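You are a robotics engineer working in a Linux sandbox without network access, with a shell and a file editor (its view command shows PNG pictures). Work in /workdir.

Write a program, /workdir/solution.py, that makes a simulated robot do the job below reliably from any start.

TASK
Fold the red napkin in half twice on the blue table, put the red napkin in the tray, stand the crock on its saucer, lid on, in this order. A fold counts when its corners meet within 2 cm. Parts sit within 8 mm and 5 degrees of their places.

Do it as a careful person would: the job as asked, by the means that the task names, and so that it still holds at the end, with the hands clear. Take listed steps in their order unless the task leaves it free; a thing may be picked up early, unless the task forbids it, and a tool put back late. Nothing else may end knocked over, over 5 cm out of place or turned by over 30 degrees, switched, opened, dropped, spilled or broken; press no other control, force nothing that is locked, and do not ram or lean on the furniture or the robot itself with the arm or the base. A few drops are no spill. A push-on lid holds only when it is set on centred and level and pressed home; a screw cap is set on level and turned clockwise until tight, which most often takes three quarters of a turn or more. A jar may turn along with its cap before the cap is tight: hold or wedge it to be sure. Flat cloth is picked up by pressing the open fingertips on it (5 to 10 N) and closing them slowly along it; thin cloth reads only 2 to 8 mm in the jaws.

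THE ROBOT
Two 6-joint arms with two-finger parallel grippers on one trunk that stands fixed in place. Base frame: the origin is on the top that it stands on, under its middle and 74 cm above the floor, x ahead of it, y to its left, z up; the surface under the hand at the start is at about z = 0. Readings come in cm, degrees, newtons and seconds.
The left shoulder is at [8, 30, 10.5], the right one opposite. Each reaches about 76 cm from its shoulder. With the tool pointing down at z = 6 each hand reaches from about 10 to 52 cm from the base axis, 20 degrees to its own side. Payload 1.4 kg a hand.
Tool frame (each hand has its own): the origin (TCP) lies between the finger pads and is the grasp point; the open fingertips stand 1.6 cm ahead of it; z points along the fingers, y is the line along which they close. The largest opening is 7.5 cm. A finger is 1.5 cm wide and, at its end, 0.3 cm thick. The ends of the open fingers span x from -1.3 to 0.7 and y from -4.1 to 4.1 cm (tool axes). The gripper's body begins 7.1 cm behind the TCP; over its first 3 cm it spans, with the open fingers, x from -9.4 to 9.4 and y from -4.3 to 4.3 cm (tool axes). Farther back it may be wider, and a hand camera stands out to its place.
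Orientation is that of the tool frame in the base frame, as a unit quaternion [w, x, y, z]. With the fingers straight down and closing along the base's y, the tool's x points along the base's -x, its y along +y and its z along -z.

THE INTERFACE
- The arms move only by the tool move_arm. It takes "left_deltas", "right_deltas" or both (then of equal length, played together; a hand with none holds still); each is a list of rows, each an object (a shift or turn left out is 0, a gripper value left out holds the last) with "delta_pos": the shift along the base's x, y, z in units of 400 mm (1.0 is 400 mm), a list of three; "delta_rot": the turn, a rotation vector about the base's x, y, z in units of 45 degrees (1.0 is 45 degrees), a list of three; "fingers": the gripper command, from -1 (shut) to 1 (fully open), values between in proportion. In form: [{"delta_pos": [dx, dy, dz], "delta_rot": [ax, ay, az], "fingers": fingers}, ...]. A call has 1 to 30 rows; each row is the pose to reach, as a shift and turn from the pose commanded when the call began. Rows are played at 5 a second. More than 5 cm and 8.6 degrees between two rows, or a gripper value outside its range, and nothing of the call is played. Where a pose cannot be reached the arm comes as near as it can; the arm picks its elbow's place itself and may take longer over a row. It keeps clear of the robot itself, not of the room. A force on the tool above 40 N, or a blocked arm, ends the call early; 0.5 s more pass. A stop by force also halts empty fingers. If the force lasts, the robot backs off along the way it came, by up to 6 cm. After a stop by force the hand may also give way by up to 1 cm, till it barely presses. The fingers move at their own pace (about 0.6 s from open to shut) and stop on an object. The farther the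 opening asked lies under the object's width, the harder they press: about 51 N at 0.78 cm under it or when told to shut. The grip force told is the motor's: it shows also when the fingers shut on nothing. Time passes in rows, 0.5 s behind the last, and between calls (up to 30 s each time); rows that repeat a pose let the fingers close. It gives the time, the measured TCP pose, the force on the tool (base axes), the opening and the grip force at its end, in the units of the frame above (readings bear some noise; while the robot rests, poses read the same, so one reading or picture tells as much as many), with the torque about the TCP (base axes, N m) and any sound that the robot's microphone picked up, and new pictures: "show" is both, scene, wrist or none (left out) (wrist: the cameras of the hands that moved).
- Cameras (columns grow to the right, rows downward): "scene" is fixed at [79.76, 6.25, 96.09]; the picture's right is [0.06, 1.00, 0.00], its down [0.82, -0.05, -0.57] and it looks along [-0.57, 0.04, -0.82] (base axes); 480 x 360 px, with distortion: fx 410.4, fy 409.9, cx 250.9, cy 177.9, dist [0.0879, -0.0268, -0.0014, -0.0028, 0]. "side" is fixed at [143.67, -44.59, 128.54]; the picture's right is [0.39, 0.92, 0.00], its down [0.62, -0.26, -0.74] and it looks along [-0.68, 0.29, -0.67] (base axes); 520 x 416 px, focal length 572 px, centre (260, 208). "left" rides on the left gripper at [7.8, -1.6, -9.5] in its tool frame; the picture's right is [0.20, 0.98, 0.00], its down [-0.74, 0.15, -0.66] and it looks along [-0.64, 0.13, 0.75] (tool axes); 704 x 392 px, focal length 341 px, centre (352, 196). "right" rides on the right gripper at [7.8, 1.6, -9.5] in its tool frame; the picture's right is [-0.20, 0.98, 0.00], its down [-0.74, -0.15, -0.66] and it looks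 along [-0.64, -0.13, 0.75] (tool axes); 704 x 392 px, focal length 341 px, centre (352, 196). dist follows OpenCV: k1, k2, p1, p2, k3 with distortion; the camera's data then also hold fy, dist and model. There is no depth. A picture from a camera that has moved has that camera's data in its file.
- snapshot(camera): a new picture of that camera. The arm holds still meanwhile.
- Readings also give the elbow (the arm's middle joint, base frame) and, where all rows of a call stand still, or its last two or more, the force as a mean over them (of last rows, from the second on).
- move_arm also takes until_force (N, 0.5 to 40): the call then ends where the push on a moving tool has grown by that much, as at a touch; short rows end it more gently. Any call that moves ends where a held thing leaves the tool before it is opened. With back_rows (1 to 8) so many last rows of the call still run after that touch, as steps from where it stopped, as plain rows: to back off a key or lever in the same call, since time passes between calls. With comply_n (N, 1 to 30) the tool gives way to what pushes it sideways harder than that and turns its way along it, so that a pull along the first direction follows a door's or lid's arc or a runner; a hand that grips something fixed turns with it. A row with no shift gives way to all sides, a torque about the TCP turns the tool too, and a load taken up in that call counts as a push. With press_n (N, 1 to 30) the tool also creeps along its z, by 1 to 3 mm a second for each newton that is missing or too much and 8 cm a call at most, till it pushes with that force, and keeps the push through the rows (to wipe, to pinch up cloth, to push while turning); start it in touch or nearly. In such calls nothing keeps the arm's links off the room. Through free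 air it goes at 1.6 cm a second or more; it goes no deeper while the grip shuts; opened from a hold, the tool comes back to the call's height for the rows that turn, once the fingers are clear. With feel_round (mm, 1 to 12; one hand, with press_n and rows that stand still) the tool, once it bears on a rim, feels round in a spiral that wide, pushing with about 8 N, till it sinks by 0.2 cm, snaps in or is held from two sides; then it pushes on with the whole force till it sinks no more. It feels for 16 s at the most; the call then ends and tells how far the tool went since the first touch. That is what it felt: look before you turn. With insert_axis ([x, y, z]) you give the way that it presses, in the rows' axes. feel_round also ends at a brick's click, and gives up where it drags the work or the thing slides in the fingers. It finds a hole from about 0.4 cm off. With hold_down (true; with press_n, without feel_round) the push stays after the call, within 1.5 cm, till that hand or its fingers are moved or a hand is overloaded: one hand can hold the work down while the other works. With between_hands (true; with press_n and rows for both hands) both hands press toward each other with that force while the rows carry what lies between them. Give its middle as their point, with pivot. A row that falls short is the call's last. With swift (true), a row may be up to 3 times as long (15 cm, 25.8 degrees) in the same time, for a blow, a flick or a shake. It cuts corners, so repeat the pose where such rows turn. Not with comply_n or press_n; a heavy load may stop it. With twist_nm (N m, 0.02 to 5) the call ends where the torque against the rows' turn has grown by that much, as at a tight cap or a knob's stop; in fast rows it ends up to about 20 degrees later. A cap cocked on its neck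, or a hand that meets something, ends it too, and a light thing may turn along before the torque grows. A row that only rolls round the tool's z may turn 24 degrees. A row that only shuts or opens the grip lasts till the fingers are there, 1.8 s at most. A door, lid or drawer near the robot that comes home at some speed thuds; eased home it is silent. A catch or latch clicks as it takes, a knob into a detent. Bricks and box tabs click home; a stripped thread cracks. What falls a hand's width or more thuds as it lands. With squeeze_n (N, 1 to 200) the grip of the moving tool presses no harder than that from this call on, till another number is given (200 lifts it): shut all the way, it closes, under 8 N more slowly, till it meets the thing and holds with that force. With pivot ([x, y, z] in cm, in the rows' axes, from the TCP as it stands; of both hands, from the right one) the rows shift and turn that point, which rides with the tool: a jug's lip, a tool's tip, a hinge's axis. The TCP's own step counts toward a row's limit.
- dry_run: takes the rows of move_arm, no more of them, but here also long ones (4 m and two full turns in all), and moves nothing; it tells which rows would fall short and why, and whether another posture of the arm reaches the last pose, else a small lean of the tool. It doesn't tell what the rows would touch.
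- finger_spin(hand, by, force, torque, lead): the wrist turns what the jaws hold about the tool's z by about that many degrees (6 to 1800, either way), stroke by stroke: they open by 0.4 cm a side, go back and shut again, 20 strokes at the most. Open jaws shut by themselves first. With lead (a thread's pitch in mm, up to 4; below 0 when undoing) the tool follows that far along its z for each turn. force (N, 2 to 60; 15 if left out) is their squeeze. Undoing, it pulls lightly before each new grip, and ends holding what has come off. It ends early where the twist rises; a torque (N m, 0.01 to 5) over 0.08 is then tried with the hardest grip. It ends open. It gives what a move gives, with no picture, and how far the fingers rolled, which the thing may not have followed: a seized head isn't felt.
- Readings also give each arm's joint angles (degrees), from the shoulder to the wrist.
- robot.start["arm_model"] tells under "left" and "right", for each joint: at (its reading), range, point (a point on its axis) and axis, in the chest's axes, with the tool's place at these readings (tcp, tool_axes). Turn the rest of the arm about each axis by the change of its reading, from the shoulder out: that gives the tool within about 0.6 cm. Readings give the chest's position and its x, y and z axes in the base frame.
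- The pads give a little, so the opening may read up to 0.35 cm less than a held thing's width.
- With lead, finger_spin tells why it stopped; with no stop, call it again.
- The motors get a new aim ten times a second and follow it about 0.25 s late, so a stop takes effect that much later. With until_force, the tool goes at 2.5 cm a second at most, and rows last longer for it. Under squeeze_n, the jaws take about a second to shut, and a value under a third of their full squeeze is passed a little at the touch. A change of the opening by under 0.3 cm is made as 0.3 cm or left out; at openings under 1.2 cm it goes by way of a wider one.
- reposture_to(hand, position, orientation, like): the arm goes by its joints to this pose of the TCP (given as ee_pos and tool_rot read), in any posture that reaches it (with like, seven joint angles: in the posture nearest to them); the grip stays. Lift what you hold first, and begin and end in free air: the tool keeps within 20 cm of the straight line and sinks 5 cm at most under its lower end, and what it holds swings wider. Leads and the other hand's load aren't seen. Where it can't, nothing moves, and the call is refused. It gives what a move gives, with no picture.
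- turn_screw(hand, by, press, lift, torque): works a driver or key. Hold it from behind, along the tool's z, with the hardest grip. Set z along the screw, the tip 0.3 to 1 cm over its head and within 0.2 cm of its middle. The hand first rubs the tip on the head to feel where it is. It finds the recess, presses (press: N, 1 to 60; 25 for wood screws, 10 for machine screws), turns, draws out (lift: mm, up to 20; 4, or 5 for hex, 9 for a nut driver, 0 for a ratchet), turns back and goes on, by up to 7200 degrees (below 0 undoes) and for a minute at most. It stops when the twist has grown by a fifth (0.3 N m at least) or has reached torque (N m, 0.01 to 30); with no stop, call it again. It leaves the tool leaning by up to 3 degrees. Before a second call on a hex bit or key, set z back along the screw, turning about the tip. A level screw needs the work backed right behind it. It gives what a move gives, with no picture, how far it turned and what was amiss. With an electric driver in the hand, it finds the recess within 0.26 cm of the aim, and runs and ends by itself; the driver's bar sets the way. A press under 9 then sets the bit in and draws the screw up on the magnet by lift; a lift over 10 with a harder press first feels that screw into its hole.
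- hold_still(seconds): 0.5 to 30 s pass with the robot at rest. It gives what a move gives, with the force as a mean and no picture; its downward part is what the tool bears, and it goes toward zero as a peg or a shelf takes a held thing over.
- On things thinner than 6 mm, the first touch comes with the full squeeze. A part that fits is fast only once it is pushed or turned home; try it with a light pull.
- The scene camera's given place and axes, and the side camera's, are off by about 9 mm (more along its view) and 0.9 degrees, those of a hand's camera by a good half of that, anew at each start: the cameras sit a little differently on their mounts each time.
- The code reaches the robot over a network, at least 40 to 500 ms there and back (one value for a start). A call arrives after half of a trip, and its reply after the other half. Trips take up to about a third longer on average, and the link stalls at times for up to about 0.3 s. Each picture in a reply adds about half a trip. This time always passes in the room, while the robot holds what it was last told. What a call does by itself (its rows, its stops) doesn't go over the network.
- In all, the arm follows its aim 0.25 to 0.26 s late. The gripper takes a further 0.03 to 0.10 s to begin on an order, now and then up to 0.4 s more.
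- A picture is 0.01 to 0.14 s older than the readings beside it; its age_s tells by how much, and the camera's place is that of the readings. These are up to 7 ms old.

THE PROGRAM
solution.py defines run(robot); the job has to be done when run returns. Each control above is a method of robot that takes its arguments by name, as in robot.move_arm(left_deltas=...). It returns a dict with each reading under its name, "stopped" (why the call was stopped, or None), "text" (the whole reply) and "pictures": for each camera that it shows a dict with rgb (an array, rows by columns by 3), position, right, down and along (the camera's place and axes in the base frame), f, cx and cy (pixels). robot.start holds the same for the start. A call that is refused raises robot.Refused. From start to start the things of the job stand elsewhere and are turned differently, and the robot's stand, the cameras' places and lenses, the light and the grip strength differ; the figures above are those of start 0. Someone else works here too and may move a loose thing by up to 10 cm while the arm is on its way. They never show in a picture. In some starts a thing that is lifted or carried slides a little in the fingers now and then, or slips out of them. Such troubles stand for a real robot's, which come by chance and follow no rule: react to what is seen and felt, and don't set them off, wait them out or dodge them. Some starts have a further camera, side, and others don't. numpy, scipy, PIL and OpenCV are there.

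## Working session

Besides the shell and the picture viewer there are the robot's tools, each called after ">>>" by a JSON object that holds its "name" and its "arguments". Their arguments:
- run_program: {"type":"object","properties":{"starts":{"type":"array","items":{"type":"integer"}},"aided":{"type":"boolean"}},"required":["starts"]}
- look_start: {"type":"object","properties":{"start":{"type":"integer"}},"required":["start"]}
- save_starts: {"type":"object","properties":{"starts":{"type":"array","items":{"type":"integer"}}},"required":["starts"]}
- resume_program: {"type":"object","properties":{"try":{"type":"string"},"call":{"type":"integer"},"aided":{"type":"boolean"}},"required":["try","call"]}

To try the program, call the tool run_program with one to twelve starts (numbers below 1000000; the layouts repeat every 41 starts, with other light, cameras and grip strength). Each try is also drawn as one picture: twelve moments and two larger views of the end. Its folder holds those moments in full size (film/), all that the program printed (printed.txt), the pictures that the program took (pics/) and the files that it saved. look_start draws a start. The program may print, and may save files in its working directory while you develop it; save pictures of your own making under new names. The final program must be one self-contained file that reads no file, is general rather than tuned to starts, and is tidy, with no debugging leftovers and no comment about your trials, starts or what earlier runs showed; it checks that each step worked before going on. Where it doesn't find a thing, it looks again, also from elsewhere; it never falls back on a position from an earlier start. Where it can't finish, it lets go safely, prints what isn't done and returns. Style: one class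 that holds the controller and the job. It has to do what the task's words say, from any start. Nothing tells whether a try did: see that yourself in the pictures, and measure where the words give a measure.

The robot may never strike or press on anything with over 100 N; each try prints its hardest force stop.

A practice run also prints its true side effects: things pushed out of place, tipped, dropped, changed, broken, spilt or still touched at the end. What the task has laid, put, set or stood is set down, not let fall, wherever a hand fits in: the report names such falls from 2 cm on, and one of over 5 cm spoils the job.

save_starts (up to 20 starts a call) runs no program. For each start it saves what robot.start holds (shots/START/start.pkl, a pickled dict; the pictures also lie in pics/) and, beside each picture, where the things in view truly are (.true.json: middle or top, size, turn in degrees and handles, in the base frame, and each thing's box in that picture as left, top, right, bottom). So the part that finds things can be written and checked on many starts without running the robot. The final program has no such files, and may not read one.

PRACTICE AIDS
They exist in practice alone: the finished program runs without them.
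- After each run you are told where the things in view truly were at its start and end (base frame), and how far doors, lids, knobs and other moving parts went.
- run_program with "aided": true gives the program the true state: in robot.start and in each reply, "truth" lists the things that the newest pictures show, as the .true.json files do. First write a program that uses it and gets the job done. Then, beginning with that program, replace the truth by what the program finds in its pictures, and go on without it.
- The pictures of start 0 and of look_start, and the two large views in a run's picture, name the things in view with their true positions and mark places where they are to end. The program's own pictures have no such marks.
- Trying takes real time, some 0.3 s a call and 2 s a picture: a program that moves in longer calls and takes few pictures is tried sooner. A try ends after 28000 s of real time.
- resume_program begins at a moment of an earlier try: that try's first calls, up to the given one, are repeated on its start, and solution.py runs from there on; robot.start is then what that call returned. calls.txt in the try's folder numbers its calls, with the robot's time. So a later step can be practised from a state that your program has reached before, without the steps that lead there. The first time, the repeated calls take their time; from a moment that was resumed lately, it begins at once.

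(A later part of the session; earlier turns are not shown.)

>>> {"name": "run_program", "arguments": {"starts": [0,43,85,128,173,216,259,309,329,375,429,480], "aided": true}}

```text
start 0: the program ran to its end; ended at 447 s after 264 calls; force stops 0; side effects: none; picture: runs/016_start0/film.png
truly, at the start (base frame, cm): red napkin middle [37.9, 9.1, 2.0], its own corners [[44.2, 6.7, 0.1], [40.2, 15.4, 0.1], [29.0, 13.9, 0.2], [40.5, 4.3, 2.8]], 18% lying open; blue table top [19.5, 10.0, 0.0], turned 90.0 degrees; tray tray top [38.0, 45.0, 0.6], turned 90.0 degrees; saucer middle [38.6, -16.1, 0.8], turned 8.0 degrees; soup crock middle [27.6, -35.5, 3.3], turned 54.0 degrees; crock lid middle [14.9, -9.9, 2.0], turned -35.0 degrees; tray middle [38.0, 45.0, 1.1], turned 90.0 degrees
truly, at the end (base frame, cm): red napkin middle [33.7, 9.9, 0.5], its own corners [[28.2, 15.7, 0.9], [26.1, -0.5, 0.1], [49.3, -2.0, 0.4], [46.1, 10.9, 0.1]], 59% lying open; blue table top [19.5, 10.0, 0.0], turned 90.0 degrees; tray tray top [38.0, 45.0, 0.6], turned 90.0 degrees; saucer middle [38.6, -16.1, 0.8], turned 8.0 degrees; soup crock middle [27.6, -35.5, 3.3], turned 54.0 degrees; crock lid middle [14.9, -9.9, 2.0], turned -35.0 degrees; tray middle [38.0, 45.0, 1.1], turned 90.0 degrees

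start 43: the program ran to its end; ended at 429 s after 268 calls; force stops 0; side effects: none; picture: runs/016_start43/film.png
truly, at the start (base frame, cm): red napkin middle [26.7, 14.2, 2.0], its own corners [[33.9, 12.5, 1.0], [28.5, 19.7, 0.1], [17.6, 17.6, 0.1], [30.0, 8.6, 0.7]], 18% lying open; blue table top [14.5, 10.0, 0.0], turned 90.0 degrees; tray tray top [33.0, 45.0, 0.6], turned 90.0 degrees; saucer middle [38.4, -15.5, 0.8], turned 77.0 degrees; soup crock middle [30.6, -33.6, 3.3], turned 150.0 degrees; crock lid middle [13.8, -12.3, 2.0], turned -91.0 degrees; tray middle [33.0, 45.0, 1.1], turned 90.0 degrees
truly, at the end (base frame, cm): red napkin middle [33.4, 45.6, 1.0], its own corners [[41.7, 40.4, 0.7], [39.1, 37.4, 0.7], [41.7, 39.9, 1.0], [38.3, 36.5, 1.7]], 28% lying open; blue table top [14.5, 10.0, 0.0], turned 90.0 degrees; tray tray top [33.0, 45.0, 0.6], turned 90.0 degrees; saucer middle [38.4, -15.5, 0.8], turned 77.0 degrees; soup crock middle [30.6, -33.6, 3.3], turned 150.0 degrees; crock lid middle [13.8, -12.3, 2.0], turned -91.0 degrees; tray middle [33.0, 45.0, 1.1], turned 90.0 degrees

start 85: the program ran to its end; ended at 426 s after 233 calls; force stops 0; side effects: none; picture: runs/016_start85/film.png
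truly, at the start (base frame, cm): red napkin middle [27.0, 7.0, 2.0], its own corners [[31.6, 2.1, 0.3], [31.0, 10.8, 0.1], [20.2, 15.2, 0.1], [25.7, 4.0, 5.0]], 19% lying open; blue table top [14.5, 5.0, 0.0], turned 90.0 degrees; tray tray top [33.0, 40.0, 0.6], turned 90.0 degrees; saucer middle [41.0, -21.2, 0.8], turned -86.0 degrees; soup crock middle [23.4, -40.0, 3.3], turned 66.0 degrees; crock lid middle [20.0, -14.6, 2.0], turned 133.0 degrees; tray middle [33.0, 40.0, 1.1], turned 90.0 degrees
truly, at the end (base frame, cm): red napkin middle [31.7, 37.9, 1.1], its own corners [[35.2, 29.3, 0.7], [39.0, 30.5, 1.5], [35.0, 28.3, 4.1], [35.4, 32.4, 2.0]], 29% lying open; blue table top [14.5, 5.0, 0.0], turned 90.0 degrees; tray tray top [33.0, 40.0, 0.6], turned 90.0 degrees; saucer middle [41.0, -21.2, 0.8], turned -86.0 degrees; soup crock middle [23.4, -40.0, 3.3], turned 66.0 degrees; crock lid middle [20.0, -14.6, 2.0], turned 133.0 degrees; tray middle [33.0, 40.0, 1.1], turned 90.0 degrees

start 128: the program ran to its end; ended at 419 s after 268 calls; force stops 0; side effects: none; picture: runs/016_start128/film.png
truly, at the start (base frame, cm): red napkin middle [26.1, 16.1, 2.2], its own corners [[32.9, 12.7, 0.1], [28.5, 21.2, 0.1], [17.0, 20.6, 0.1], [26.4, 9.6, 0.5]], 19% lying open; blue table top [19.5, 15.0, 0.0], turned 90.0 degrees; tray tray top [38.0, 50.0, 0.6], turned 90.0 degrees; saucer middle [46.5, -22.5, 0.8], turned 110.0 degrees; soup crock middle [24.8, -24.3, 3.3], turned 168.0 degrees; crock lid middle [15.5, -9.5, 2.0], turned -3.0 degrees; tray middle [38.0, 50.0, 1.1], turned 90.0 degrees
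truly, at the end (base frame, cm): red napkin middle [39.3, 12.8, 0.2], its own corners [[24.0, 27.0, 0.4], [26.3, -4.1, 0.8], [55.8, -0.7, 0.1], [50.9, 30.2, 0.2]], 91% lying open; blue table top [19.5, 15.0, 0.0], turned 90.0 degrees; tray tray top [38.0, 50.0, 0.6], turned 90.0 degrees; saucer middle [46.5, -22.5, 0.8], turned 110.0 degrees; soup crock middle [24.8, -24.3, 3.3], turned 168.0 degrees; crock lid middle [15.5, -9.5, 2.0], turned -3.0 degrees; tray middle [38.0, 50.0, 1.1], turned 90.0 degrees

start 173: the program ran to its end; ended at 501 s after 320 calls; force stops 0; side effects: none; picture: runs/016_start173/film.png
truly, at the start (base frame, cm): red napkin middle [28.8, 6.2, 2.5], its own corners [[34.9, 3.1, 0.1], [31.0, 11.3, 0.1], [20.3, 11.7, 0.1], [30.8, 0.3, 2.5]], 17% lying open; blue table top [19.5, 0.0, 0.0], turned 90.0 degrees; tray tray top [38.0, 35.0, 0.6], turned 90.0 degrees; saucer middle [45.0, -30.6, 0.8], turned 159.0 degrees; soup crock middle [22.5, -43.8, 3.3], turned -8.0 degrees; crock lid middle [12.5, -11.4, 2.0], turned 81.0 degrees; tray middle [38.0, 35.0, 1.1], turned 90.0 degrees
truly, at the end (base frame, cm): red napkin middle [38.9, -6.5, 0.3], its own corners [[42.3, -11.1, 1.6], [46.5, -14.6, 1.2], [47.7, -13.8, 0.3], [44.7, -14.3, 0.1]], 29% lying open; blue table top [19.5, 0.0, 0.0], turned 90.0 degrees; tray tray top [38.0, 35.0, 0.6], turned 90.0 degrees; saucer middle [45.0, -30.6, 0.8], turned 159.0 degrees; soup crock middle [22.5, -43.8, 3.3], turned -8.0 degrees; crock lid middle [12.5, -11.4, 2.0], turned 81.0 degrees; tray middle [38.0, 35.0, 1.1], turned 90.0 degrees

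start 216: the program ran to its end; ended at 324 s after 203 calls; force stops 0; side effects: none; picture: runs/016_start216/film.png
truly, at the start (base frame, cm): red napkin middle [35.2, 2.9, 1.9], its own corners [[43.6, 0.9, 0.2], [38.9, 8.4, 0.1], [27.0, 9.9, 0.1], [36.2, -3.7, 0.1]], 19% lying open; blue table top [19.5, 0.0, 0.0], turned 90.0 degrees; tray tray top [38.0, 35.0, 0.6], turned 90.0 degrees; saucer middle [43.8, -29.4, 0.8], turned 123.0 degrees; soup crock middle [23.9, -35.6, 3.3], turned -11.0 degrees; crock lid middle [13.5, -5.7, 2.0], turned 173.0 degrees; tray middle [38.0, 35.0, 1.1], turned 90.0 degrees
truly, at the end (base frame, cm): red napkin middle [37.8, 35.2, 1.0], its own corners [[45.3, 28.5, 0.8], [45.2, 28.6, 1.8], [44.7, 30.8, 3.0], [45.3, 28.2, 0.7]], 24% lying open; blue table top [19.5, 0.0, 0.0], turned 90.0 degrees; tray tray top [38.0, 35.0, 0.6], turned 90.0 degrees; saucer middle [43.8, -29.4, 0.8], turned 123.0 degrees; soup crock middle [23.9, -35.6, 3.3], turned -11.0 degrees; crock lid middle [13.5, -5.7, 2.0], turned 173.0 degrees; tray middle [38.0, 35.0, 1.1], turned 90.0 degrees

start 259: the program ran to its end; ended at 434 s after 245 calls; force stops 0; side effects: none; picture: runs/016_start259/film.png
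truly, at the start (base frame, cm): red napkin middle [33.0, 18.3, 2.1], its own corners [[40.5, 15.8, 0.1], [35.8, 22.6, 0.1], [25.2, 24.5, 0.1], [34.9, 10.7, 0.1]], 19% lying open; blue table top [19.5, 15.0, 0.0], turned 90.0 degrees; tray tray top [38.0, 50.0, 0.6], turned 90.0 degrees; saucer middle [42.8, -11.9, 0.8], turned -134.0 degrees; soup crock middle [22.8, -19.0, 3.3], turned 174.0 degrees; crock lid middle [14.5, 5.0, 2.0], turned 46.0 degrees; tray middle [38.0, 50.0, 1.1], turned 90.0 degrees
truly, at the end (base frame, cm): red napkin middle [38.7, 48.7, 1.3], its own corners [[47.3, 41.8, 1.0], [45.2, 42.2, 0.7], [44.5, 45.0, 3.1], [45.9, 41.5, 1.7]], 25% lying open; blue table top [19.5, 15.0, 0.0], turned 90.0 degrees; tray tray top [38.0, 50.0, 0.6], turned 90.0 degrees; saucer middle [42.8, -11.9, 0.8], turned -134.0 degrees; soup crock middle [22.8, -19.0, 3.3], turned 174.0 degrees; crock lid middle [14.5, 5.0, 2.0], turned 46.0 degrees; tray middle [38.0, 50.0, 1.1], turned 90.0 degrees

start 309: the program ran to its end; ended at 463 s after 242 calls; force stops 1, the hardest at 40 N; side effects: none; picture: runs/016_start309/film.png
truly, at the start (base frame, cm): red napkin middle [23.5, 9.1, 2.2], its own corners [[31.4, 7.3, 0.2], [25.5, 14.6, 0.1], [14.1, 13.6, 0.1], [24.4, 2.9, 0.9]], 18% lying open; blue table top [14.5, 5.0, 0.0], turned 90.0 degrees; tray tray top [33.0, 40.0, 0.6], turned 90.0 degrees; saucer middle [41.3, -17.7, 0.8], turned -14.0 degrees; soup crock middle [36.2, -35.7, 3.3], turned -10.0 degrees; crock lid middle [12.6, -13.8, 2.0], turned -51.0 degrees; tray middle [33.0, 40.0, 1.1], turned 90.0 degrees
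truly, at the end (base frame, cm): red napkin middle [24.8, 6.4, 0.7], its own corners [[21.4, -14.7, 0.2], [26.8, 3.8, 0.1], [27.2, 27.2, 1.6], [38.1, 7.1, 0.1]], 41% lying open; blue table top [14.5, 5.0, 0.0], turned 90.0 degrees; tray tray top [33.0, 40.0, 0.6], turned 90.0 degrees; saucer middle [41.3, -17.7, 0.8], turned -14.0 degrees; soup crock middle [36.2, -35.7, 3.3], turned -10.0 degrees; crock lid middle [12.6, -13.8, 2.0], turned -51.0 degrees; tray middle [33.0, 40.0, 1.1], turned 90.0 degrees

start 329: the program ran to its end; ended at 446 s after 292 calls; force stops 0; side effects: none; picture: runs/016_start329/film.png
truly, at the start (base frame, cm): red napkin middle [27.8, -27.8, 1.6], its own corners [[36.4, -27.3, 1.4], [28.4, -21.0, 0.1], [17.4, -26.3, 0.2], [25.6, -43.5, 0.1]], 28% lying open; blue table top [19.5, -30.0, 0.0], turned 90.0 degrees; tray tray top [38.0, 5.0, 0.6], turned 90.0 degrees; saucer middle [40.2, -73.2, 0.8], turned 6.0 degrees; soup crock middle [24.0, -77.4, 3.3], turned 18.0 degrees; crock lid middle [11.2, -50.1, 2.0], turned 45.0 degrees; tray middle [38.0, 5.0, 1.1], turned 90.0 degrees
truly, at the end (base frame, cm): red napkin middle [29.2, -35.4, 1.0], its own corners [[33.3, -26.7, 1.4], [31.7, -18.5, 0.3], [33.9, -47.7, 1.4], [33.6, -43.7, 0.1]], 39% lying open; blue table top [19.5, -30.0, 0.0], turned 90.0 degrees; tray tray top [38.0, 5.0, 0.6], turned 90.0 degrees; saucer middle [40.2, -73.2, 0.8], turned 6.0 degrees; soup crock middle [24.0, -77.4, 3.3], turned 18.0 degrees; crock lid middle [11.2, -50.1, 2.0], turned 45.0 degrees

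start 375: the program ran to its end; ended at 442 s after 344 calls; force stops 0; side effects: none; picture: runs/016_start375/film.png
truly, at the start (base frame, cm): red napkin middle [21.5, 37.1, 1.9], its own corners [[28.8, 32.8, 0.7], [26.2, 41.5, 0.1], [16.8, 45.3, 0.1], [18.5, 28.9, 0.1]], 20% lying open; blue table top [14.5, 35.0, 0.0], turned 90.0 degrees; tray tray top [33.0, 70.0, 0.6], turned 90.0 degrees; saucer middle [42.6, 2.8, 0.8], turned -134.0 degrees; soup crock middle [18.5, -1.3, 3.3], turned 119.0 degrees; crock lid middle [17.0, 17.7, 2.0], turned 47.0 degrees; tray middle [33.0, 70.0, 1.1], turned 90.0 degrees
truly, at the end (base frame, cm): red napkin middle [36.8, 29.8, 0.2], its own corners [[52.7, 44.1, 0.4], [48.9, 13.7, 0.1], [30.9, 15.9, 0.9], [30.0, 45.8, 1.5]], 80% lying open; blue table top [14.5, 35.0, 0.0], turned 90.0 degrees; tray tray top [33.0, 70.0, 0.6], turned 90.0 degrees; saucer middle [42.6, 2.8, 0.8], turned -134.0 degrees; soup crock middle [18.5, -1.3, 3.3], turned 119.0 degrees; crock lid middle [30.7, -7.7, 2.0], turned -1.0 degrees

start 429: the program ran to its end; ended at 449 s after 262 calls; force stops 0; side effects: none; picture: runs/016_start429/film.png
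truly, at the start (base frame, cm): red napkin middle [16.9, 12.7, 1.6], its own corners [[25.2, 13.6, 0.9], [18.1, 19.8, 0.1], [6.8, 13.2, 0.1], [13.2, -1.8, 0.1]], 25% lying open; blue table top [9.5, 10.0, 0.0], turned 90.0 degrees; tray tray top [28.0, 45.0, 0.6], turned 90.0 degrees; saucer middle [32.0, -7.4, 0.8], turned -77.0 degrees; soup crock middle [20.7, -34.2, 3.3], turned -33.0 degrees; crock lid middle [8.0, -13.1, 2.0], turned 152.0 degrees; tray middle [28.0, 45.0, 1.1], turned 90.0 degrees
truly, at the end (base frame, cm): red napkin middle [24.3, 17.4, 0.7], its own corners [[36.9, 32.3, 0.2], [32.7, 5.6, 0.1], [21.5, 2.4, 1.8], [27.1, 26.3, 0.1]], 49% lying open; tray tray top [28.0, 45.6, 0.6], turned 89.0 degrees; saucer middle [32.0, -7.4, 0.8], turned -77.0 degrees; soup crock middle [20.7, -34.2, 3.3], turned -33.0 degrees; crock lid middle [8.0, -13.1, 2.0], turned 152.0 degrees; tray middle [28.0, 45.6, 1.1], turned 89.0 degrees

start 480: the program ran to its end; ended at 471 s after 336 calls; force stops 0; side effects: none; picture: runs/016_start480/film.png
truly, at the start (base frame, cm): red napkin middle [22.0, 38.1, 2.4], its own corners [[29.4, 37.5, 0.4], [22.9, 43.3, 0.1], [11.9, 41.9, 0.1], [25.4, 33.3, 0.1]], 18% lying open; blue table top [14.5, 35.0, 0.0], turned 90.0 degrees; tray tray top [33.0, 70.0, 0.6], turned 90.0 degrees; saucer middle [39.2, 17.8, 0.8], turned 2.0 degrees; soup crock middle [9.7, -10.1, 3.3], turned 91.0 degrees; crock lid middle [19.3, 14.8, 2.0], turned -178.0 degrees; tray middle [33.0, 70.0, 1.1], turned 90.0 degrees
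truly, at the end (base frame, cm): red napkin middle [29.3, -10.6, 0.3], its own corners [[37.3, -29.5, 1.2], [30.0, -19.4, 0.5], [25.8, 6.2, 0.7], [43.5, -1.4, 1.5]], 67% lying open; blue table top [14.5, 35.0, 0.0], turned 90.0 degrees; tray tray top [33.0, 70.0, 0.6], turned 90.0 degrees; saucer middle [39.9, 18.3, 0.8], turned 17.0 degrees; soup crock middle [9.7, -10.1, 3.3], turned 91.0 degrees; crock lid middle [19.3, 14.8, 2.0], turned -178.0 degrees
```

```bash
cd /workdir; for s in 0 43 85 128 173 216 259 309 329 375 429 480; do echo "== $s"; grep -E "EARS|square lay|variant|FOLD|TRAY|X |Error|Unfinished|!" runs/016_start$s/log.txt | cut -c1-190; done
```

```text
== 0
[83 139s]  EARS map c3 z0.1 e0.3 b0.8 | c2 z1.1 e3.1 b0.3 | c1 z0.1 e4.6 b0.1 | c0 z0.1 e0.2 b0.5 | 0.82
[89 154s]  square lay 0.5 2.0
[109 177s]  EARS map c2 z0.5 e1.3 b1.0 | c3 z0.9 e1.4 b0.9 | c0 z0.1 e1.0 b0.6 | c1 z0.1 e0.5 b0.3 | 0.98
[109 177s] variant 0.5 15 drag
[130 208s] EARS smoothed c2 z0.3 e1.1 b0.7 | c3 z1.0 e2.2 b1.3 | c0 z0.1 e0.7 b0.9 | c1 z0.1 e1.1 b0.2 | 0.97
[156 258s] FOLD1 (5.2, 31.0)
[177 296s] FOLD2 (2.7, 4.8)
[196 326s]  X to_tray the napkin did not get into the tray
[196 326s] Unfinished('the napkin did not get into the tray')
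== 43
[84 137s]  EARS map c3 z0.1 e0.6 b0.1 | c2 z0.9 e2.4 b0.3 | c1 z2.6 e4.3 b0.6 | c0 z0.4 e0.4 b0.0 | 0.89
[90 148s]  square lay 0.15 1.0
[110 173s]     ! move_arm ['right hand out of reach, approached as far as the arm can: row 1 (row 1: the arm would meet the other arm; short by 0.1 cm and 3.0 degrees)']
[113 179s]  EARS map c2 z0.1 e0.5 b0.5 | c3 z0.9 e1.7 b1.4 | c0 z0.1 e0.4 b0.6 | c1 z0.9 e1.1 b1.4 | 0.99
[113 179s] variant 0.5 30 hang
[130 205s] EARS smoothed c2 z0.1 e0.6 b0.7 | c3 z0.9 e1.7 b1.0 | c0 z0.1 e0.3 b1.5 | c1 z0.6 e0.1 b0.4 | 0.98
[139 226s]  X fold_once the napkin's middle line could not be pinched
[139 226s] Unfinished("the napkin's middle line could not be pinched")
[149 239s]  EARS map c2 z0.1 e0.6 b0.1 | c3 z0.9 e1.4 b0.7 | c0 z0.1 e0.7 b0.9 | c1 z0.6 e1.7 b2.2 | 0.9
[156 250s]  square lay 0.5 2.0
[169 267s]  X spread a place is out of reach
[169 267s] Unfinished('a place is out of reach')
[178 281s]  EARS map c3 z0.1 e1.1 b1.1 | c2 z0.2 e0.8 b0.6 | c1 z1.9 e1.8 b2.1 | c0 z0.1 e0.5 b0.8 | 0.99
[178 281s] variant 1.8 15 corner
[199 311s] EARS smoothed c3 z0.1 e0.7 b0.7 | c2 z0.4 e1.1 b0.7 | c1 z0.6 e0.1 b0.5 | c0 z0.1 e0.4 b0.8 | 0.99
[225 352s] FOLD1 (3.9, 33.0)
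[247 387s] FOLD2 (4.8, 5.4)
[266 425s] TRAY (4.9, 5.3) [33.4, 45.6, 1.0] [33.0, 45.0, 1.1]
== 85
[84 165s]  EARS map c2 z0.1 e0.2 b0.6 | c3 z0.2 e3.8 b0.1 | c0 z0.2 e5.7 b0.2 | c1 z0.5 e0.1 b0.4 | 0.78
[91 182s]  square lay 0.5 2.0
[111 208s]  EARS map c3 z0.0 e2.5 b1.5 | c2 z1.1 e1.1 b0.9 | c1 z1.1 e1.8 b2.1 | c0 z0.1 e0.9 b0.5 | 0.99
[117 228s]  square lay 0.15 1.0
[137 253s]  EARS map c2 z-0.6 e2.0 b0.5 | c3 z1.1 e1.8 b1.1 | c0 z0.7 e1.3 b1.2 | c1 z1.0 e1.2 b0.8 | 0.98
[137 253s] variant 1.8 15 corner
[158 286s] EARS smoothed c2 z0.1 e0.5 b0.8 | c3 z1.2 e1.5 b0.9 | c0 z0.5 e0.3 b0.3 | c1 z0.8 e0.4 b0.3 | 0.99
[182 328s] FOLD1 (4.3, 32.9)
[210 383s] FOLD2 (5.1, 5.7)
[229 419s]  X to_tray the napkin did not get into the tray
[229 419s] Unfinished('the napkin did not get into the tray')
== 128
[85 146s]      ! move_arm ['stopped in row 2 (left hand): the held thing left the tool; the commanded pose is now the measured one']
[182 304s]  square lay 0.15 1.0
[204 328s]  EARS map c0 z0.1 e0.8 b0.4 | c3 z0.4 e1.1 b1.0 | c2 z1.2 e6.6 b3.7 | c1 z1.6 e0.6 b0.4 | 0.85
[210 342s]  square lay 0.5 2.0
[230 361s]  EARS map c3 z0.2 e0.4 b0.4 | c0 z0.7 e0.6 b0.2 | c1 z0.6 e1.1 b1.1 | c2 z0.1 e0.2 b0.7 | 0.99
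[230 361s] variant 1.8 30 drag
[254 391s] EARS smoothed c3 z0.2 e0.2 b0.2 | c0 z0.6 e0.2 b0.3 | c1 z0.8 e0.6 b0.5 | c2 z0.1 e0.6 b0.3 | 0.99
[263 412s]  X fold_once the napkin's middle line could not be pinched
[263 412s] Unfinished("the napkin's middle line could not be pinched")
== 173
[46 69s]      ! move_arm ['stopped in row 1 (left hand): the held thing left the tool; the commanded pose is now the measured one']
[51 84s]    X lay_out the napkin slipped out of the fingers
[51 84s]   X open_out the napkin slipped out of the fingers
[51 84s]  X spread the napkin slipped out of the fingers
[51 84s] Unfinished('the napkin slipped out of the fingers')
[94 164s]      ! move_arm ['left hand out of reach, approached as far as the arm can: row 5 (row 5: joint 4 at its end (1 is at the shoulder); short by 1.1 cm and 2.0 degrees)']
[137 234s]  EARS map c1 z0.1 e1.7 b1.4 | c0 z1.9 e1.5 b1.3 | c3 z1.9 e1.4 b0.6 | c2 z0.8 e1.0 b0.9 | 0.93
[145 254s]  square lay 0.5 2.0
[169 280s]  EARS map c0 z0.1 e0.9 b0.7 | c1 z1.1 e2.4 b1.5 | c2 z0.1 e0.4 b0.3 | c3 z0.1 e0.2 b0.5 | 0.98
[169 280s] variant 0.5 15 hang
[188 306s] EARS smoothed c0 z0.1 e1.4 b0.9 | c1 z1.1 e1.2 b0.9 | c2 z0.1 e0.4 b0.4 | c3 z0.1 e1.0 b0.3 | 0.98
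[197 321s]  X fold_once the napkin's middle line could not be pinched
[197 321s] Unfinished("the napkin's middle line could not be pinched")
[209 335s]  EARS map c0 z0.1 e1.0 b0.2 | c1 z1.1 e1.0 b0.8 | c2 z0.1 e0.6 b0.7 | c3 z0.1 e0.3 b0.7 | 0.91
[215 348s]      ! move_arm ['stopped in row 2 (left hand): the held thing left the tool; the commanded pose is now the measured one']
[228 370s]  square lay 0.15 1.0
[252 397s]  EARS map c1 z0.1 e1.1 b0.8 | c0 z1.6 e1.4 b0.6 | c3 z1.0 e1.2 b1.1 | c2 z0.5 e0.2 b0.2 | 1.0
[252 397s] variant 0.5 30 corner
[273 424s] EARS smoothed c1 z0.1 e0.6 b0.1 | c0 z1.5 e1.9 b1.3 | c3 z1.0 e0.3 b0.1 | c2 z0.5 e1.0 b0.4 | 0.98
[300 463s] FOLD1 (5.0, 31.4)
== 216
[87 149s]  EARS map c2 z0.1 e0.9 b1.2 | c1 z0.7 e2.9 b0.5 | c0 z0.4 e2.9 b0.3 | c3 z0.1 e0.6 b0.6 | 0.75
[93 163s]  square lay 0.15 1.0
[115 186s]  EARS map c1 z0.8 e1.3 b1.0 | c2 z1.5 e1.7 b1.1 | c3 z1.4 e1.6 b1.2 | c0 z0.1 e0.8 b0.7 | 0.98
[115 186s] variant 0.5 30 corner
[136 214s] EARS smoothed c1 z0.7 e0.6 b0.8 | c2 z0.7 e0.8 b0.5 | c3 z1.5 e1.0 b0.9 | c0 z0.1 e0.4 b0.4 | 0.99
[161 253s] FOLD1 (2.6, 31.0)
[184 291s] FOLD2 (2.6, 3.3)
[201 320s] TRAY (2.6, 3.5) [37.8, 35.2, 1.0] [38.0, 35.0, 1.1]
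== 259
[116 212s]  EARS map c2 z0.1 e0.5 b0.8 | c3 z0.9 e1.4 b1.1 | c0 z1.5 e3.3 b0.4 | c1 z0.9 e2.4 b2.4 | 0.9
[137 252s]  square lay 0.5 2.0
[157 276s]  EARS map c3 z0.1 e0.6 b0.8 | c2 z0.7 e0.6 b0.8 | c1 z1.0 e1.9 b2.1 | c0 z0.6 e0.6 b0.9 | 0.97
[157 276s] variant 1.8 15 drag
[178 306s] EARS smoothed c3 z0.1 e0.3 b0.6 | c2 z0.4 e0.2 b0.2 | c1 z0.6 e1.6 b1.1 | c0 z0.4 e0.3 b0.3 | 0.97
[203 354s] FOLD1 (3.7, 31.9)
[226 392s] FOLD2 (4.1, 5.8)
[243 430s] TRAY (3.8, 4.7) [38.7, 48.7, 1.3] [38.0, 50.0, 1.1]
== 309
[105 195s]  EARS map c3 z1.5 e0.7 b0.4 | c0 z2.8 e2.2 b0.2 | c1 z2.0 e3.9 b0.9 | c2 z0.1 e0.2 b0.1 | 0.79
[235 452s]      ! move_arm ['stopped in row 1 (left hand): the force on the tool passed its limit at 40 N (the readings are from after the stop); the commanded pose is now the measured one']
== 329
[83 135s]  EARS map c0 z0.1 e0.3 b0.4 | c1 z2.5 e2.2 b1.0 | c2 z1.8 e2.2 b0.5 | c3 z0.1 e0.6 b0.7 | 0.89
[104 174s]  square lay 0.5 2.0
[128 202s]  EARS map c1 z0.1 e1.7 b0.5 | c0 z0.1 e0.9 b1.0 | c3 z1.8 e2.9 b2.2 | c2 z0.1 e1.2 b0.2 | 0.83
[135 214s]  square lay 0.15 1.0
[157 238s]  EARS map c0 z0.5 e1.2 b1.0 | c1 z1.1 e3.3 b0.7 | c2 z0.2 e2.8 b0.4 | c3 z0.1 e1.6 b2.2 | 0.88
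[165 255s]  square lay 0.5 2.0
[187 279s]  EARS map c1 z0.1 e3.9 b0.9 | c0 z1.0 e0.7 b0.6 | c3 z1.7 e2.1 b1.9 | c2 z0.1 e2.9 b1.5 | 0.79
[187 279s] variant 0.5 15 corner
[202 298s] EARS smoothed c1 z0.1 e3.3 b0.7 | c0 z1.1 e1.4 b0.7 | c3 z1.8 e2.3 b1.8 | c2 z0.1 e0.7 b0.1 | 0.89
[208 307s]     ! move_arm ['stopped in row 4 (right hand): the held thing left the tool; the commanded pose is now the measured one']
[227 336s] FOLD1 (5.1, 31.0)
[255 381s] FOLD2 (4.8, 6.9)
[258 386s]  X to_tray the folded napkin is out of reach
[258 386s] Unfinished('the folded napkin is out of reach')
== 375
[100 134s]  square lay 0.15 1.0
[124 161s]  EARS map c1 z-0.1 e2.0 b0.7 | c0 z0.2 e0.6 b1.0 | c3 z1.1 e2.9 b2.5 | c2 z0.1 e0.2 b0.2 | 0.92
[196 245s]   X take_side the napkin could not be pinched
[196 245s]  X spread the napkin could not be pinched
[196 245s] Unfinished('the napkin could not be pinched')
[208 259s]  EARS map c1 z-10.8 e11.8 b10.7 | c0 z0.3 e0.3 b0.3 | c3 z1.1 e2.5 b2.6 | c2 z0.1 e0.6 b0.3 | 0.84
[289 369s]  EARS map c0 z0.1 e0.8 b1.0 | c3 z1.0 e2.4 b2.1 | c2 z0.1 e2.6 b0.7 | c1 z0.1 e0.5 b0.6 | 0.91
[296 381s]  square lay 0.5 2.0
[320 407s]  EARS map c3 z0.7 e2.6 b1.2 | c0 z0.5 e6.1 b0.7 | c1 z0.7 e8.0 b3.8 | c2 z0.7 e0.4 b0.7 | 0.76
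[327 422s]  square lay 0.15 1.0
== 429
[82 144s]  EARS map c3 z0.0 e2.2 b1.0 | c0 z1.1 e2.0 b0.1 | c1 z0.2 e3.4 b0.3 | c2 z0.3 e0.9 b0.2 | 0.85
[129 219s]      ! move_arm ['stopped in row 2 (left hand): the held thing left the tool; the commanded pose is now the measured one']
[149 246s]   X take_side the napkin could not be pinched
[149 246s]  X spread the napkin could not be pinched
[149 246s] Unfinished('the napkin could not be pinched')
[163 267s]  EARS map c3 z-4.3 e2.5 b0.3 | c0 z1.2 e2.0 b0.1 | c1 z0.2 e3.8 b2.1 | c2 z0.1 e5.5 b5.8 | 0.82
[201 327s]     ! move_arm ['stopped in row 2 (left hand): the held thing left the tool; the commanded pose is now the measured one']
== 480
[49 65s]      ! move_arm ['stopped in row 2 (right hand): the held thing left the tool; the commanded pose is now the measured one']
[119 179s]  EARS map c3 z1.4 e1.8 b1.0 | c2 z2.0 e3.7 b0.3 | c1 z0.1 e5.3 b1.1 | c0 z1.3 e0.9 b0.8 | 0.8
[126 188s]  square lay 0.15 1.0
[146 207s]  EARS map c2 z0.5 e2.1 b0.3 | c3 z0.1 e1.8 b1.4 | c0 z0.1 e0.1 b0.3 | c1 z0.1 e1.6 b1.1 | 0.98
[213 292s]   X take_side the napkin could not be pinched
[213 292s]  X spread the napkin could not be pinched
[213 292s] Unfinished('the napkin could not be pinched')
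[223 306s]  EARS map c2 z-9.3 e17.4 b16.0 | c3 z0.1 e1.5 b1.0 | c0 z0.1 e0.4 b0.9 | c1 z-0.3 e0.8 b0.4 | 0.81
[310 429s]  EARS map c2 z0.1 e2.7 b1.1 | c3 z1.3 e14.5 b5.1 | c0 z0.1 e1.2 b1.4 | c1 z0.8 e1.4 b1.4 | 0.74
```

```bash
cd /workdir; for s in 216 0; do echo "== $s"; awk '/EARS smoothed/{f=1} f' runs/016_start$s/log.txt | cut -c1-260 | head -60; done; cat tmp/top.py | head -40
```

```text
== 216
[136 214s] EARS smoothed c1 z0.7 e0.6 b0.8 | c2 z0.7 e0.8 b0.5 | c3 z1.5 e1.0 b0.9 | c0 z0.1 e0.4 b0.4 | 0.99
[136 214s] > fold_once [[50.9, 14.7], [19.3, 14.2], [20.9, -17.6], [51.9, -15.8]]
[143 231s]  pinch right [36.2, -15.1] at [ 36.21 -15.23   0.07] op 6.5 y [-1.0, -0.0, 0.0] z [0.0, 0.0, -1.0] w 0.3 corner 3 at 11.5
[143 231s]  pinch left [35.3, 12.9] at [35.37 12.96  0.08] op 6.5 y [1.0, 0.0, 0.0] z [0.0, 0.0, -1.0] w 0.26 corner 2 at 12.0
[145 232s]     nap carry {l:[35.4, 13.0, 17.8] r:[36.2, -15.1, 18.0]} w [0.26, 0.3] lean [8, 8] [[35.8, -16.7, 5.5], [36.9, 13.8, 5.7], [35.4, 14.0, 5.2], [33.9, -15.9, 6.2]] 0.1 19.5 sides 30.5 30.0 | 1.6 2.2 diag 30.7 29.9
[147 235s]     nap carry {l:[52.6, 14.0, 17.8] r:[53.0, -13.9, 18.0]} w [0.26, 0.3] lean [23, 23] [[53.7, -15.6, 5.8], [54.9, 15.0, 6.1], [53.5, 15.1, 5.1], [51.0, -15.1, 6.4]] 0.11 19.5 sides 30.6 30.3 | 1.7 2.8 diag 30.7 30.4
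[149 239s]     nap carry {l:[33.5, 14.0, 1.1] r:[33.5, -14.0, 1.2]} w [0.2, 0.3] lean [30, 30] [[45.6, -15.6, 0.2], [45.6, 14.8, 1.3], [43.3, 15.0, 0.2], [45.6, -15.9, 0.1]] 0.44 2.5 sides 30.4 31.0 | 2.6 0.3 diag 30.7 30.7
[149 239s]  let_go {'left': '[33.5, 14.0, 1.1]', 'right': '[33.5, -14.0, 1.2]'}
[149 239s]     nap held [[45.6, -15.6, 0.2], [45.6, 14.8, 1.3], [43.3, 15.0, 0.2], [45.6, -15.9, 0.1]] 0.44 2.5 sides 30.4 31.0 | 2.6 0.3 diag 30.7 30.7
[161 253s]  map area 444 box [[46.0, 15.3], [31.9, 15.7], [31.9, -15.9], [46.5, -15.9]] sides [14.11 31.62 14.67 31.2 ] blunt [0.79 0.27 0.4  1.05] ragged 0.85 uneven 1.56
[161 253s]     nap  [[45.6, -15.6, 0.2], [45.5, 14.8, 1.4], [43.2, 15.0, 0.2], [45.6, -15.9, 0.1]] 0.45 2.8 sides 30.4 31.0 | 2.6 0.3 diag 30.7 30.7
[161 253s]  neat False
[161 253s] < fold_once [[46.0, 15.3], [31.9, 15.7], [31.9, -15.9], [46.5, -15.9]]
[161 253s] FOLD1 (2.6, 31.0)
[161 253s] > fold_again [[46.0, 15.3], [31.9, 15.7], [31.9, -15.9], [46.5, -15.9]]
[168 274s]  pinch left [38.9, 14.0] at [39.13 13.72  0.  ] op 6.0 y [-0.0, 1.0, -0.0] z [0.0, -0.0, -1.0] w 0.4 corner 2 at 5.4
[171 276s]  map area 419 box [[46.0, 15.6], [30.8, 20.7], [32.0, -14.3], [46.0, -14.3]] sides [16.07 34.99 14.01 29.88] blunt [0.13 6.85 0.39 0.73] ragged 4.62 uneven 5.13
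[171 276s]     nap  [[45.7, -14.0, 0.2], [43.9, 16.3, 2.1], [43.9, 14.8, 0.1], [45.6, -14.3, 0.1]] 0.43 3.1 sides 30.4 29.1 | 2.5 0.3 diag 28.9 30.7
[174 282s]     nap carry {l:[39.1, -10.8, 2.5]} w [0.4] lean [21] [[45.7, -14.0, 0.2], [42.9, -7.6, 4.9], [44.2, -8.5, 3.0], [45.6, -14.3, 0.1]] 0.23 5.2 sides 8.4 6.6 | 2.5 0.3 diag 6.4 8.7
[176 284s]  let_go {'left': '[39.2, -10.9, 1.3]'}
[176 284s]     nap held [[45.6, -14.0, 0.2], [43.1, -7.7, 3.5], [44.5, -8.7, 1.8], [45.6, -14.3, 0.1]] 0.23 4.7 sides 7.5 6.0 | 2.4 0.3 diag 5.6 7.8
[184 291s]  map area 229 box [[46.2, 1.2], [32.1, 1.2], [31.7, -14.8], [46.6, -14.5]] sides [14.13 16.05 14.94 15.72] blunt [0.34 0.63 0.48 0.58] ragged 0.43 uneven 12.06
[184 291s]     nap  [[45.7, -14.0, 0.2], [45.8, -14.2, 1.3], [45.6, -11.8, 2.3], [45.7, -14.3, 0.1]] 0.23 3.1 sides 1.1 3.3 | 2.6 0.3 diag 3.0 1.2
[184 291s]  neat False
[184 291s] < fold_again [[46.6, -14.5], [46.2, 1.2], [32.1, 1.2], [31.7, -14.8]]
[184 291s] FOLD2 (2.6, 3.3)
[184 291s] > to_tray [[46.6, -14.5], [46.2, 1.2], [32.1, 1.2], [31.7, -14.8]]
[187 296s]  locate tray left [37.63 35.4   0.78  0.49] err [-0.37  0.4 ] foot [0.0, 2.2] tilt 0
[193 310s]  pinch left [33.1, 0.1] at [33.53 -0.45  0.11] op 6.0 y [-0.7, 0.7, -0.1] z [0.1, -0.1, -1.0] w 0.49 corner 2 at 14.6
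[195 315s]     nap carry {l:[32.7, 40.3, 2.7]} w [0.49] lean [30] [[45.3, 28.5, 0.8], [45.1, 28.6, 1.8], [44.6, 30.8, 3.0], [45.3, 28.2, 0.7]] 0.23 4.6 sides 1.0 3.5 | 2.6 0.3 diag 3.3 1.2
[195 315s]  let_go {'left': '[32.7, 40.3, 2.7]'}
[195 315s]     nap held [[45.3, 28.5, 0.8], [45.1, 28.6, 1.8], [44.6, 30.8, 3.0], [45.3, 28.2, 0.7]] 0.23 4.6 sides 1.0 3.5 | 2.6 0.3 diag 3.3 1.2
[201 320s]  map area 216 box [[44.7, 44.0], [30.0, 42.7], [32.7, 27.3], [45.9, 28.3]] sides [14.68 15.59 13.22 15.72] blunt [0.83 0.64 0.2  0.74] ragged 0.44 uneven 12.06
[201 320s]     nap  [[45.3, 28.5, 0.8], [45.2, 28.6, 1.8], [44.7, 30.8, 3.0], [45.3, 28.2, 0.7]] 0.24 3.1 sides 1.0 3.5 | 2.6 0.3 diag 3.2 1.2
[201 320s]  neat False
[201 320s] TRAY (2.6, 3.5) [37.8, 35.2, 1.0] [38.0, 35.0, 1.1]
[201 320s] > put_down
[203 324s] real 1690
== 0
[130 208s] EARS smoothed c2 z0.3 e1.1 b0.7 | c3 z1.0 e2.2 b1.3 | c0 z0.1 e0.7 b0.9 | c1 z0.1 e1.1 b0.2 | 0.97
[130 208s] > fold_once [[50.6, 28.4], [20.4, 25.7], [23.2, -5.7], [53.9, -2.0]]
[138 230s]  pinch right [38.2, -2.3] at [38.27 -2.17  0.19] op 6.5 y [-1.0, -0.1, 0.0] z [0.0, 0.0, -1.0] w 0.2 corner 0 at 10.5
[138 230s]  pinch left [35.2, 25.4] at [35.16 25.44 -0.01] op 6.5 y [1.0, 0.1, 0.0] z [0.0, 0.0, -1.0] w 0.17 corner 3 at 11.1
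[140 232s]     nap carry {l:[34.7, 25.3, 18.2] r:[38.5, -2.1, 17.7]} w [0.17, 0.2] lean [8, 16] [[40.5, -4.1, 6.3], [40.1, -4.5, 4.0], [34.4, 25.4, 2.9], [32.5, 24.7, 6.9]] 0.11 19.8 sides 2.4 4.5 | 30.5 29.9 diag 30.3 30.3
[142 235s]     nap carry {l:[52.6, 24.3, 17.8] r:[52.4, -3.4, 17.7]} w [0.17, 0.2] lean [19, 33] [[54.8, -5.5, 6.2], [54.5, -6.2, 4.6], [52.6, 24.2, 2.9], [50.6, 23.9, 6.6]] 0.11 19.6 sides 1.8 4.2 | 30.5 29.7 diag 30.0 30.4
[144 238s]     nap carry {l:[33.5, 24.3, 1.3] r:[33.6, -3.5, 1.1]} w [0.17, 0.2] lean [15, 15] [[44.4, -6.0, 0.1], [47.6, -6.6, 0.1], [48.8, 24.5, 0.3], [43.7, 23.2, 0.1]] 0.51 2.8 sides 3.3 5.3 | 31.1 29.2 diag 30.8 30.1
[144 238s]  let_go {'left': '[33.5, 24.3, 1.3]', 'right': '[33.6, -3.5, 1.1]'}
[144 238s]     nap held [[44.4, -6.0, 0.1], [47.6, -6.6, 0.1], [48.8, 24.5, 0.3], [43.7, 23.2, 0.1]] 0.51 2.8 sides 3.3 5.3 | 31.1 29.2 diag 30.8 30.1
[156 258s]  map area 534 box [[48.9, 25.0], [31.4, 26.1], [31.1, -5.6], [47.6, -6.2]] sides [17.51 31.72 16.49 31.21] blunt [0.46 0.72 0.18 0.36] ragged 0.36 uneven 1.33
[156 258s]     nap  [[44.4, -6.0, 0.1], [47.7, -6.6, 0.1], [48.8, 24.4, 0.3], [43.7, 23.2, 0.1]] 0.55 1.4 sides 3.4 5.2 | 31.0 29.2 diag 30.7 30.1
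[156 258s]  neat False
[156 258s] < fold_once [[48.9, 25.0], [31.4, 26.1], [31.1, -5.6], [47.6, -6.2]]
[156 258s] FOLD1 (5.2, 31.0)
[156 258s] > fold_again [[48.9, 25.0], [31.4, 26.1], [31.1, -5.6], [47.6, -6.2]]
[163 278s]  pinch left [40.1, 24.1] at [40.07 23.86 -0.05] op 6.0 y [0.0, 1.0, -0.0] z [-0.0, -0.0, -1.0] w 0.35 corner 3 at 4.3
[166 280s]  map area 473 box [[48.4, 27.6], [31.1, 27.6], [31.1, -3.9], [47.5, -4.4]] sides [17.32 31.56 16.44 32.  ] blunt [3.92 4.05 0.57 0.24] ragged 4.44 uneven 4.94
[166 280s]     nap  [[44.6, -4.2, 0.1], [48.0, -4.4, 0.1], [46.8, 25.5, 4.5], [43.5, 23.9, 2.6]] 0.52 4.5 sides 3.4 4.1 | 30.2 28.2 diag 30.1 28.8
[169 287s]     nap carry {l:[39.0, -0.4, 2.2]} w [0.35] lean [8] [[44.5, -4.4, 0.1], [47.9, -4.7, 0.1], [45.9, 0.2, 6.5], [42.9, -0.4, 3.8]] 0.27 6.5 sides 3.4 4.1 | 8.3 5.7 diag 8.0 7.6
[171 289s]  let_go {'left': '[39.7, -1.0, 1.8]'}
[171 289s]     nap held [[44.5, -4.4, 0.1], [47.9, -4.8, 0.1], [46.4, -0.2, 6.4], [43.5, -1.0, 3.5]] 0.26 6.4 sides 3.4 4.2 | 7.9 4.9 diag 7.8 6.7
[177 296s]  map area 270 box [[48.4, 10.6], [31.4, 10.6], [31.4, -5.5], [48.4, -5.1]] sides [17.   16.1  17.   15.73] blunt [0.4  0.4  0.26 0.71] ragged 0.38 uneven 12.06
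[177 296s]     nap  [[44.5, -4.4, 0.1], [47.9, -4.8, 0.1], [48.2, -4.7, 0.3], [44.4, -1.9, 1.2]] 0.27 2.0 sides 3.4 4.8 | 0.4 2.7 diag 3.7 4.7
[177 296s]  neat False
[177 296s] < fold_again [[48.4, -5.1], [48.4, 10.6], [31.4, 10.6], [31.4, -5.5]]
[177 296s] FOLD2 (2.7, 4.8)
[177 296s] > to_tray [[48.4, -5.1], [48.4, 10.6], [31.4, 10.6], [31.4, -5.5]]
[180 300s]  locate tray left [37.7  44.82  0.27  0.46] err [-0.3  -0.18] foot [0.0, 2.2] tilt 0
[186 310s]  pinch left [39.9, 9.1] at [39.87  9.48  0.12] op 6.0 y [0.0, 1.0, -0.1] z [-0.0, -0.1, -1.0] w 0.85 corner 3 at 10.4
[188 315s]     nap carry {l:[37.7, 48.6, 2.6]} w [0.85] lean [15] [[44.3, 35.3, 0.7], [47.6, 35.2, 0.7], [47.7, 35.6, 0.7], [43.5, 39.2, 1.9]] 0.27 4.4 sides 3.3 5.7 | 0.4 4.2 diag 3.4 5.9
[188 315s]  let_go {'left': '[37.7, 48.6, 2.6]'}
[188 315s]     nap held [[44.3, 35.3, 0.7], [47.6, 35.2, 0.7], [47.7, 35.6, 0.7], [43.5, 39.2, 1.9]] 0.27 4.4 sides 3.3 5.7 | 0.4 4.2 diag 3.4 5.9
[196 326s]  map area 274 box [[46.5, 52.2], [29.5, 49.2], [30.9, 33.7], [47.4, 35.0]] sides [17.22 15.59 16.53 17.22] blunt [1.62 0.23 0.51 0.56] ragged 1.26 uneven 10.90
[196 326s]     nap  [[44.3, 35.3, 0.7], [47.6, 35.2, 0.7], [47.7, 35.6, 0.7], [43.6, 39.1, 1.9]] 0.28 3.0 sides 3.3 5.5 | 0.4 4.0 diag 3.4 5.7
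[196 326s]  neat False
[196 326s]  X to_tray the napkin did not get into the tray
[196 326s] Unfinished('the napkin did not get into the tray')
[196 326s] > put_down
[198 331s] > spread
[201 333s]  map area 285 box [[46.6, 51.7], [29.1, 50.1], [30.6, 33.7], [47.9, 35.0]] sides [17.53 16.46 17.3  16.7 ] blunt [1.16 0.75 0.59 0.56] ragged 0.94 uneven 11.30
[201 333s]     nap  [[44.3, 35.3, 0.7], [47.6, 35.2, 0.7], [47.7, 35.6, 0.7], [43.6, 39.1, 1.9]] 0.28 3.0 sides 3.3 5.5 | 0.4 4.0 diag 3.4 5.7
[201 333s]  > draw_out shape285
[208 344s]   pinch left [30.6, 49.4] at [30.92 49.12  0.72] op 4.0 y [-0.7, 0.7, -0.0] z [0.0, -0.0, -1.0] w 0.15 corner 3 at 14.5
[214 358s]   map area 226 box [[45.7, 26.8], [34.3, 34.0], [23.0, 24.9], [38.4, 12.8]] sides [13.5  14.53 19.61 15.76] blunt [3.71 1.   2.05 0.67] ragged 2.59 uneven 12.03
[214 358s]      nap  [[40.9, 14.8, 0.1], [37.5, 13.2, 0.1], [36.4, 17.7, 0.1], [29.5, 23.8, 0.1]] 0.24 10.3 sides 3.8 9.2 | 4.6 14.5 diag 5.4 13.3
[221 371s]   pinch right [38.6, 14.5] at [38.25 15.19  0.82] op 4.0 y [-0.2, 1.0, 0.0] z [0.5, 0.1, -0.9] w 0.17 corner 1 at 2.3
[221 371s]  > open_out
[221 371s]   > lay_out False
[227 384s]   let_go {'left': '[24.8, 21.4, 1.7]'}
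[227 384s]      nap held [[40.6, 10.6, 0.1], [25.8, 0.8, 0.1], [35.2, 15.4, 0.1], [26.8, 12.1, 0.1]] 0.32 3.3 sides 17.8 9.0 | 17.4 13.9 diag 7.2 11.3
[233 390s]   map area 295 box [[39.5, 18.8], [17.6, 21.3], [20.7, -2.2], [41.1, 8.0]] sides [22.1  23.68 22.76 10.87] blunt [3.31 2.54 5.24 2.25] ragged 3.48 uneven 15.79
[233 390s]      nap  [[40.8, 10.1, 0.1], [25.9, 0.6, 0.1], [35.3, 15.0, 0.1], [26.8, 11.8, 0.1]] 0.32 4.3 sides 17.7 9.1 | 17.2 14.1 diag 7.4 11.2
[239 407s]   pinch left [39.2, 14.1] at [39.06 14.03  0.07] op 4.0 y [0.8, 0.6, -0.0] z [-0.0, -0.0, -1.0] w 0.25 corner 2 at 3.3
[239 407s]   > lay_out False
[244 419s]   let_go {'left': '[24.9, 20.0, 1.9]'}
[244 419s]      nap held [[28.5, 18.2, 1.6], [25.4, 0.7, 0.1], [48.2, -1.6, 0.4], [45.8, 11.1, 0.1]] 0.57 3.9 sides 17.8 12.9 | 22.9 18.8 diag 28.0 22.9
[250 425s]   map area 570 box [[46.8, 20.1], [20.6, 20.1], [22.7, -2.9], [48.7, -1.5]] sides [26.17 23.12 26.02 21.74] blunt [0.32 0.17 2.37 0.71] ragged 2.25 uneven 7.43
[250 425s]      nap  [[28.0, 17.3, 1.3], [25.5, 0.6, 0.1], [48.2, -1.6, 0.4], [45.8, 11.1, 0.1]] 0.57 3.7 sides 16.9 12.9 | 22.8 18.9 diag 27.7 22.9
[256 436s]   pinch left [47.3, -0.6] at [47.56 -0.82  0.12] op 4.0 y [-1.0, 0.2, 0.0] z [-0.1, -0.2, -1.0] w 0.0 corner 2 at 3.1
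[256 436s]   let_go {'left': '[46.9, -0.4, 1.4]'}
import sys
exec(open('/workdir/tmp/rep.py').read())
# top.py PX COLS run:from:to ... : every hand picture in the range, rectified onto the table round the napkin
S=int(sys.argv[1]); ims=[]
for arg in sys.argv[3:]:
    run,a,b,*w=arg.split(':'); j,V=replay(run,range(int(a),int(b)+1)); W=float(w[0]) if w else 44
    for v in V:
        if v['name'] not in HANDS: continue
        C=np.array(v['truth']['red napkin']['own_corners']); m=(C.max(0)+C.min(0))[:2]/2 if W>30 else np.array(v['truth']['red napkin']['centre'][:2])
        g=(S/2-np.indices((S,S)).transpose(1,2,0))*W/S+m
        uv,d=project(v,np.dstack([g,np.full((S,S),.3)]))
        im=cv2.remap(v['rgb'],uv[...,0].astype(np.float32),uv[...,1].astype(np.float32),cv2.INTER_CUBIC)
        for i,c in enumerate(C):
            p=v['at']+(c-v['at'])*(v['at'][2]-.3)/(v['at'][2]-c[2])
            cv2.circle(im,tuple(np.round(S/2-(p[:2]-m)[::-1]*S/W).astype(int).tolist()),3,[(255,255,0),(0,255,0),(0,255,255),(255,0,255)][i],-1)
        cv2.putText(im,f"{run[9:]}:{v['call']} z "+' '.join(f'{c[2]:.1f}' for c in C),(3,14),0,.45,(255,255,0)); ims.append(im)
montage(ims,int(sys.argv[2]))
```

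```bash
cd /workdir; rm -f tmp/m.png; python3 tmp/top.py 380 4 016_start216:130:136 016_start216:150:161 016_start216:178:184 2>&1 | tail -3
```

```text
(no output)
```

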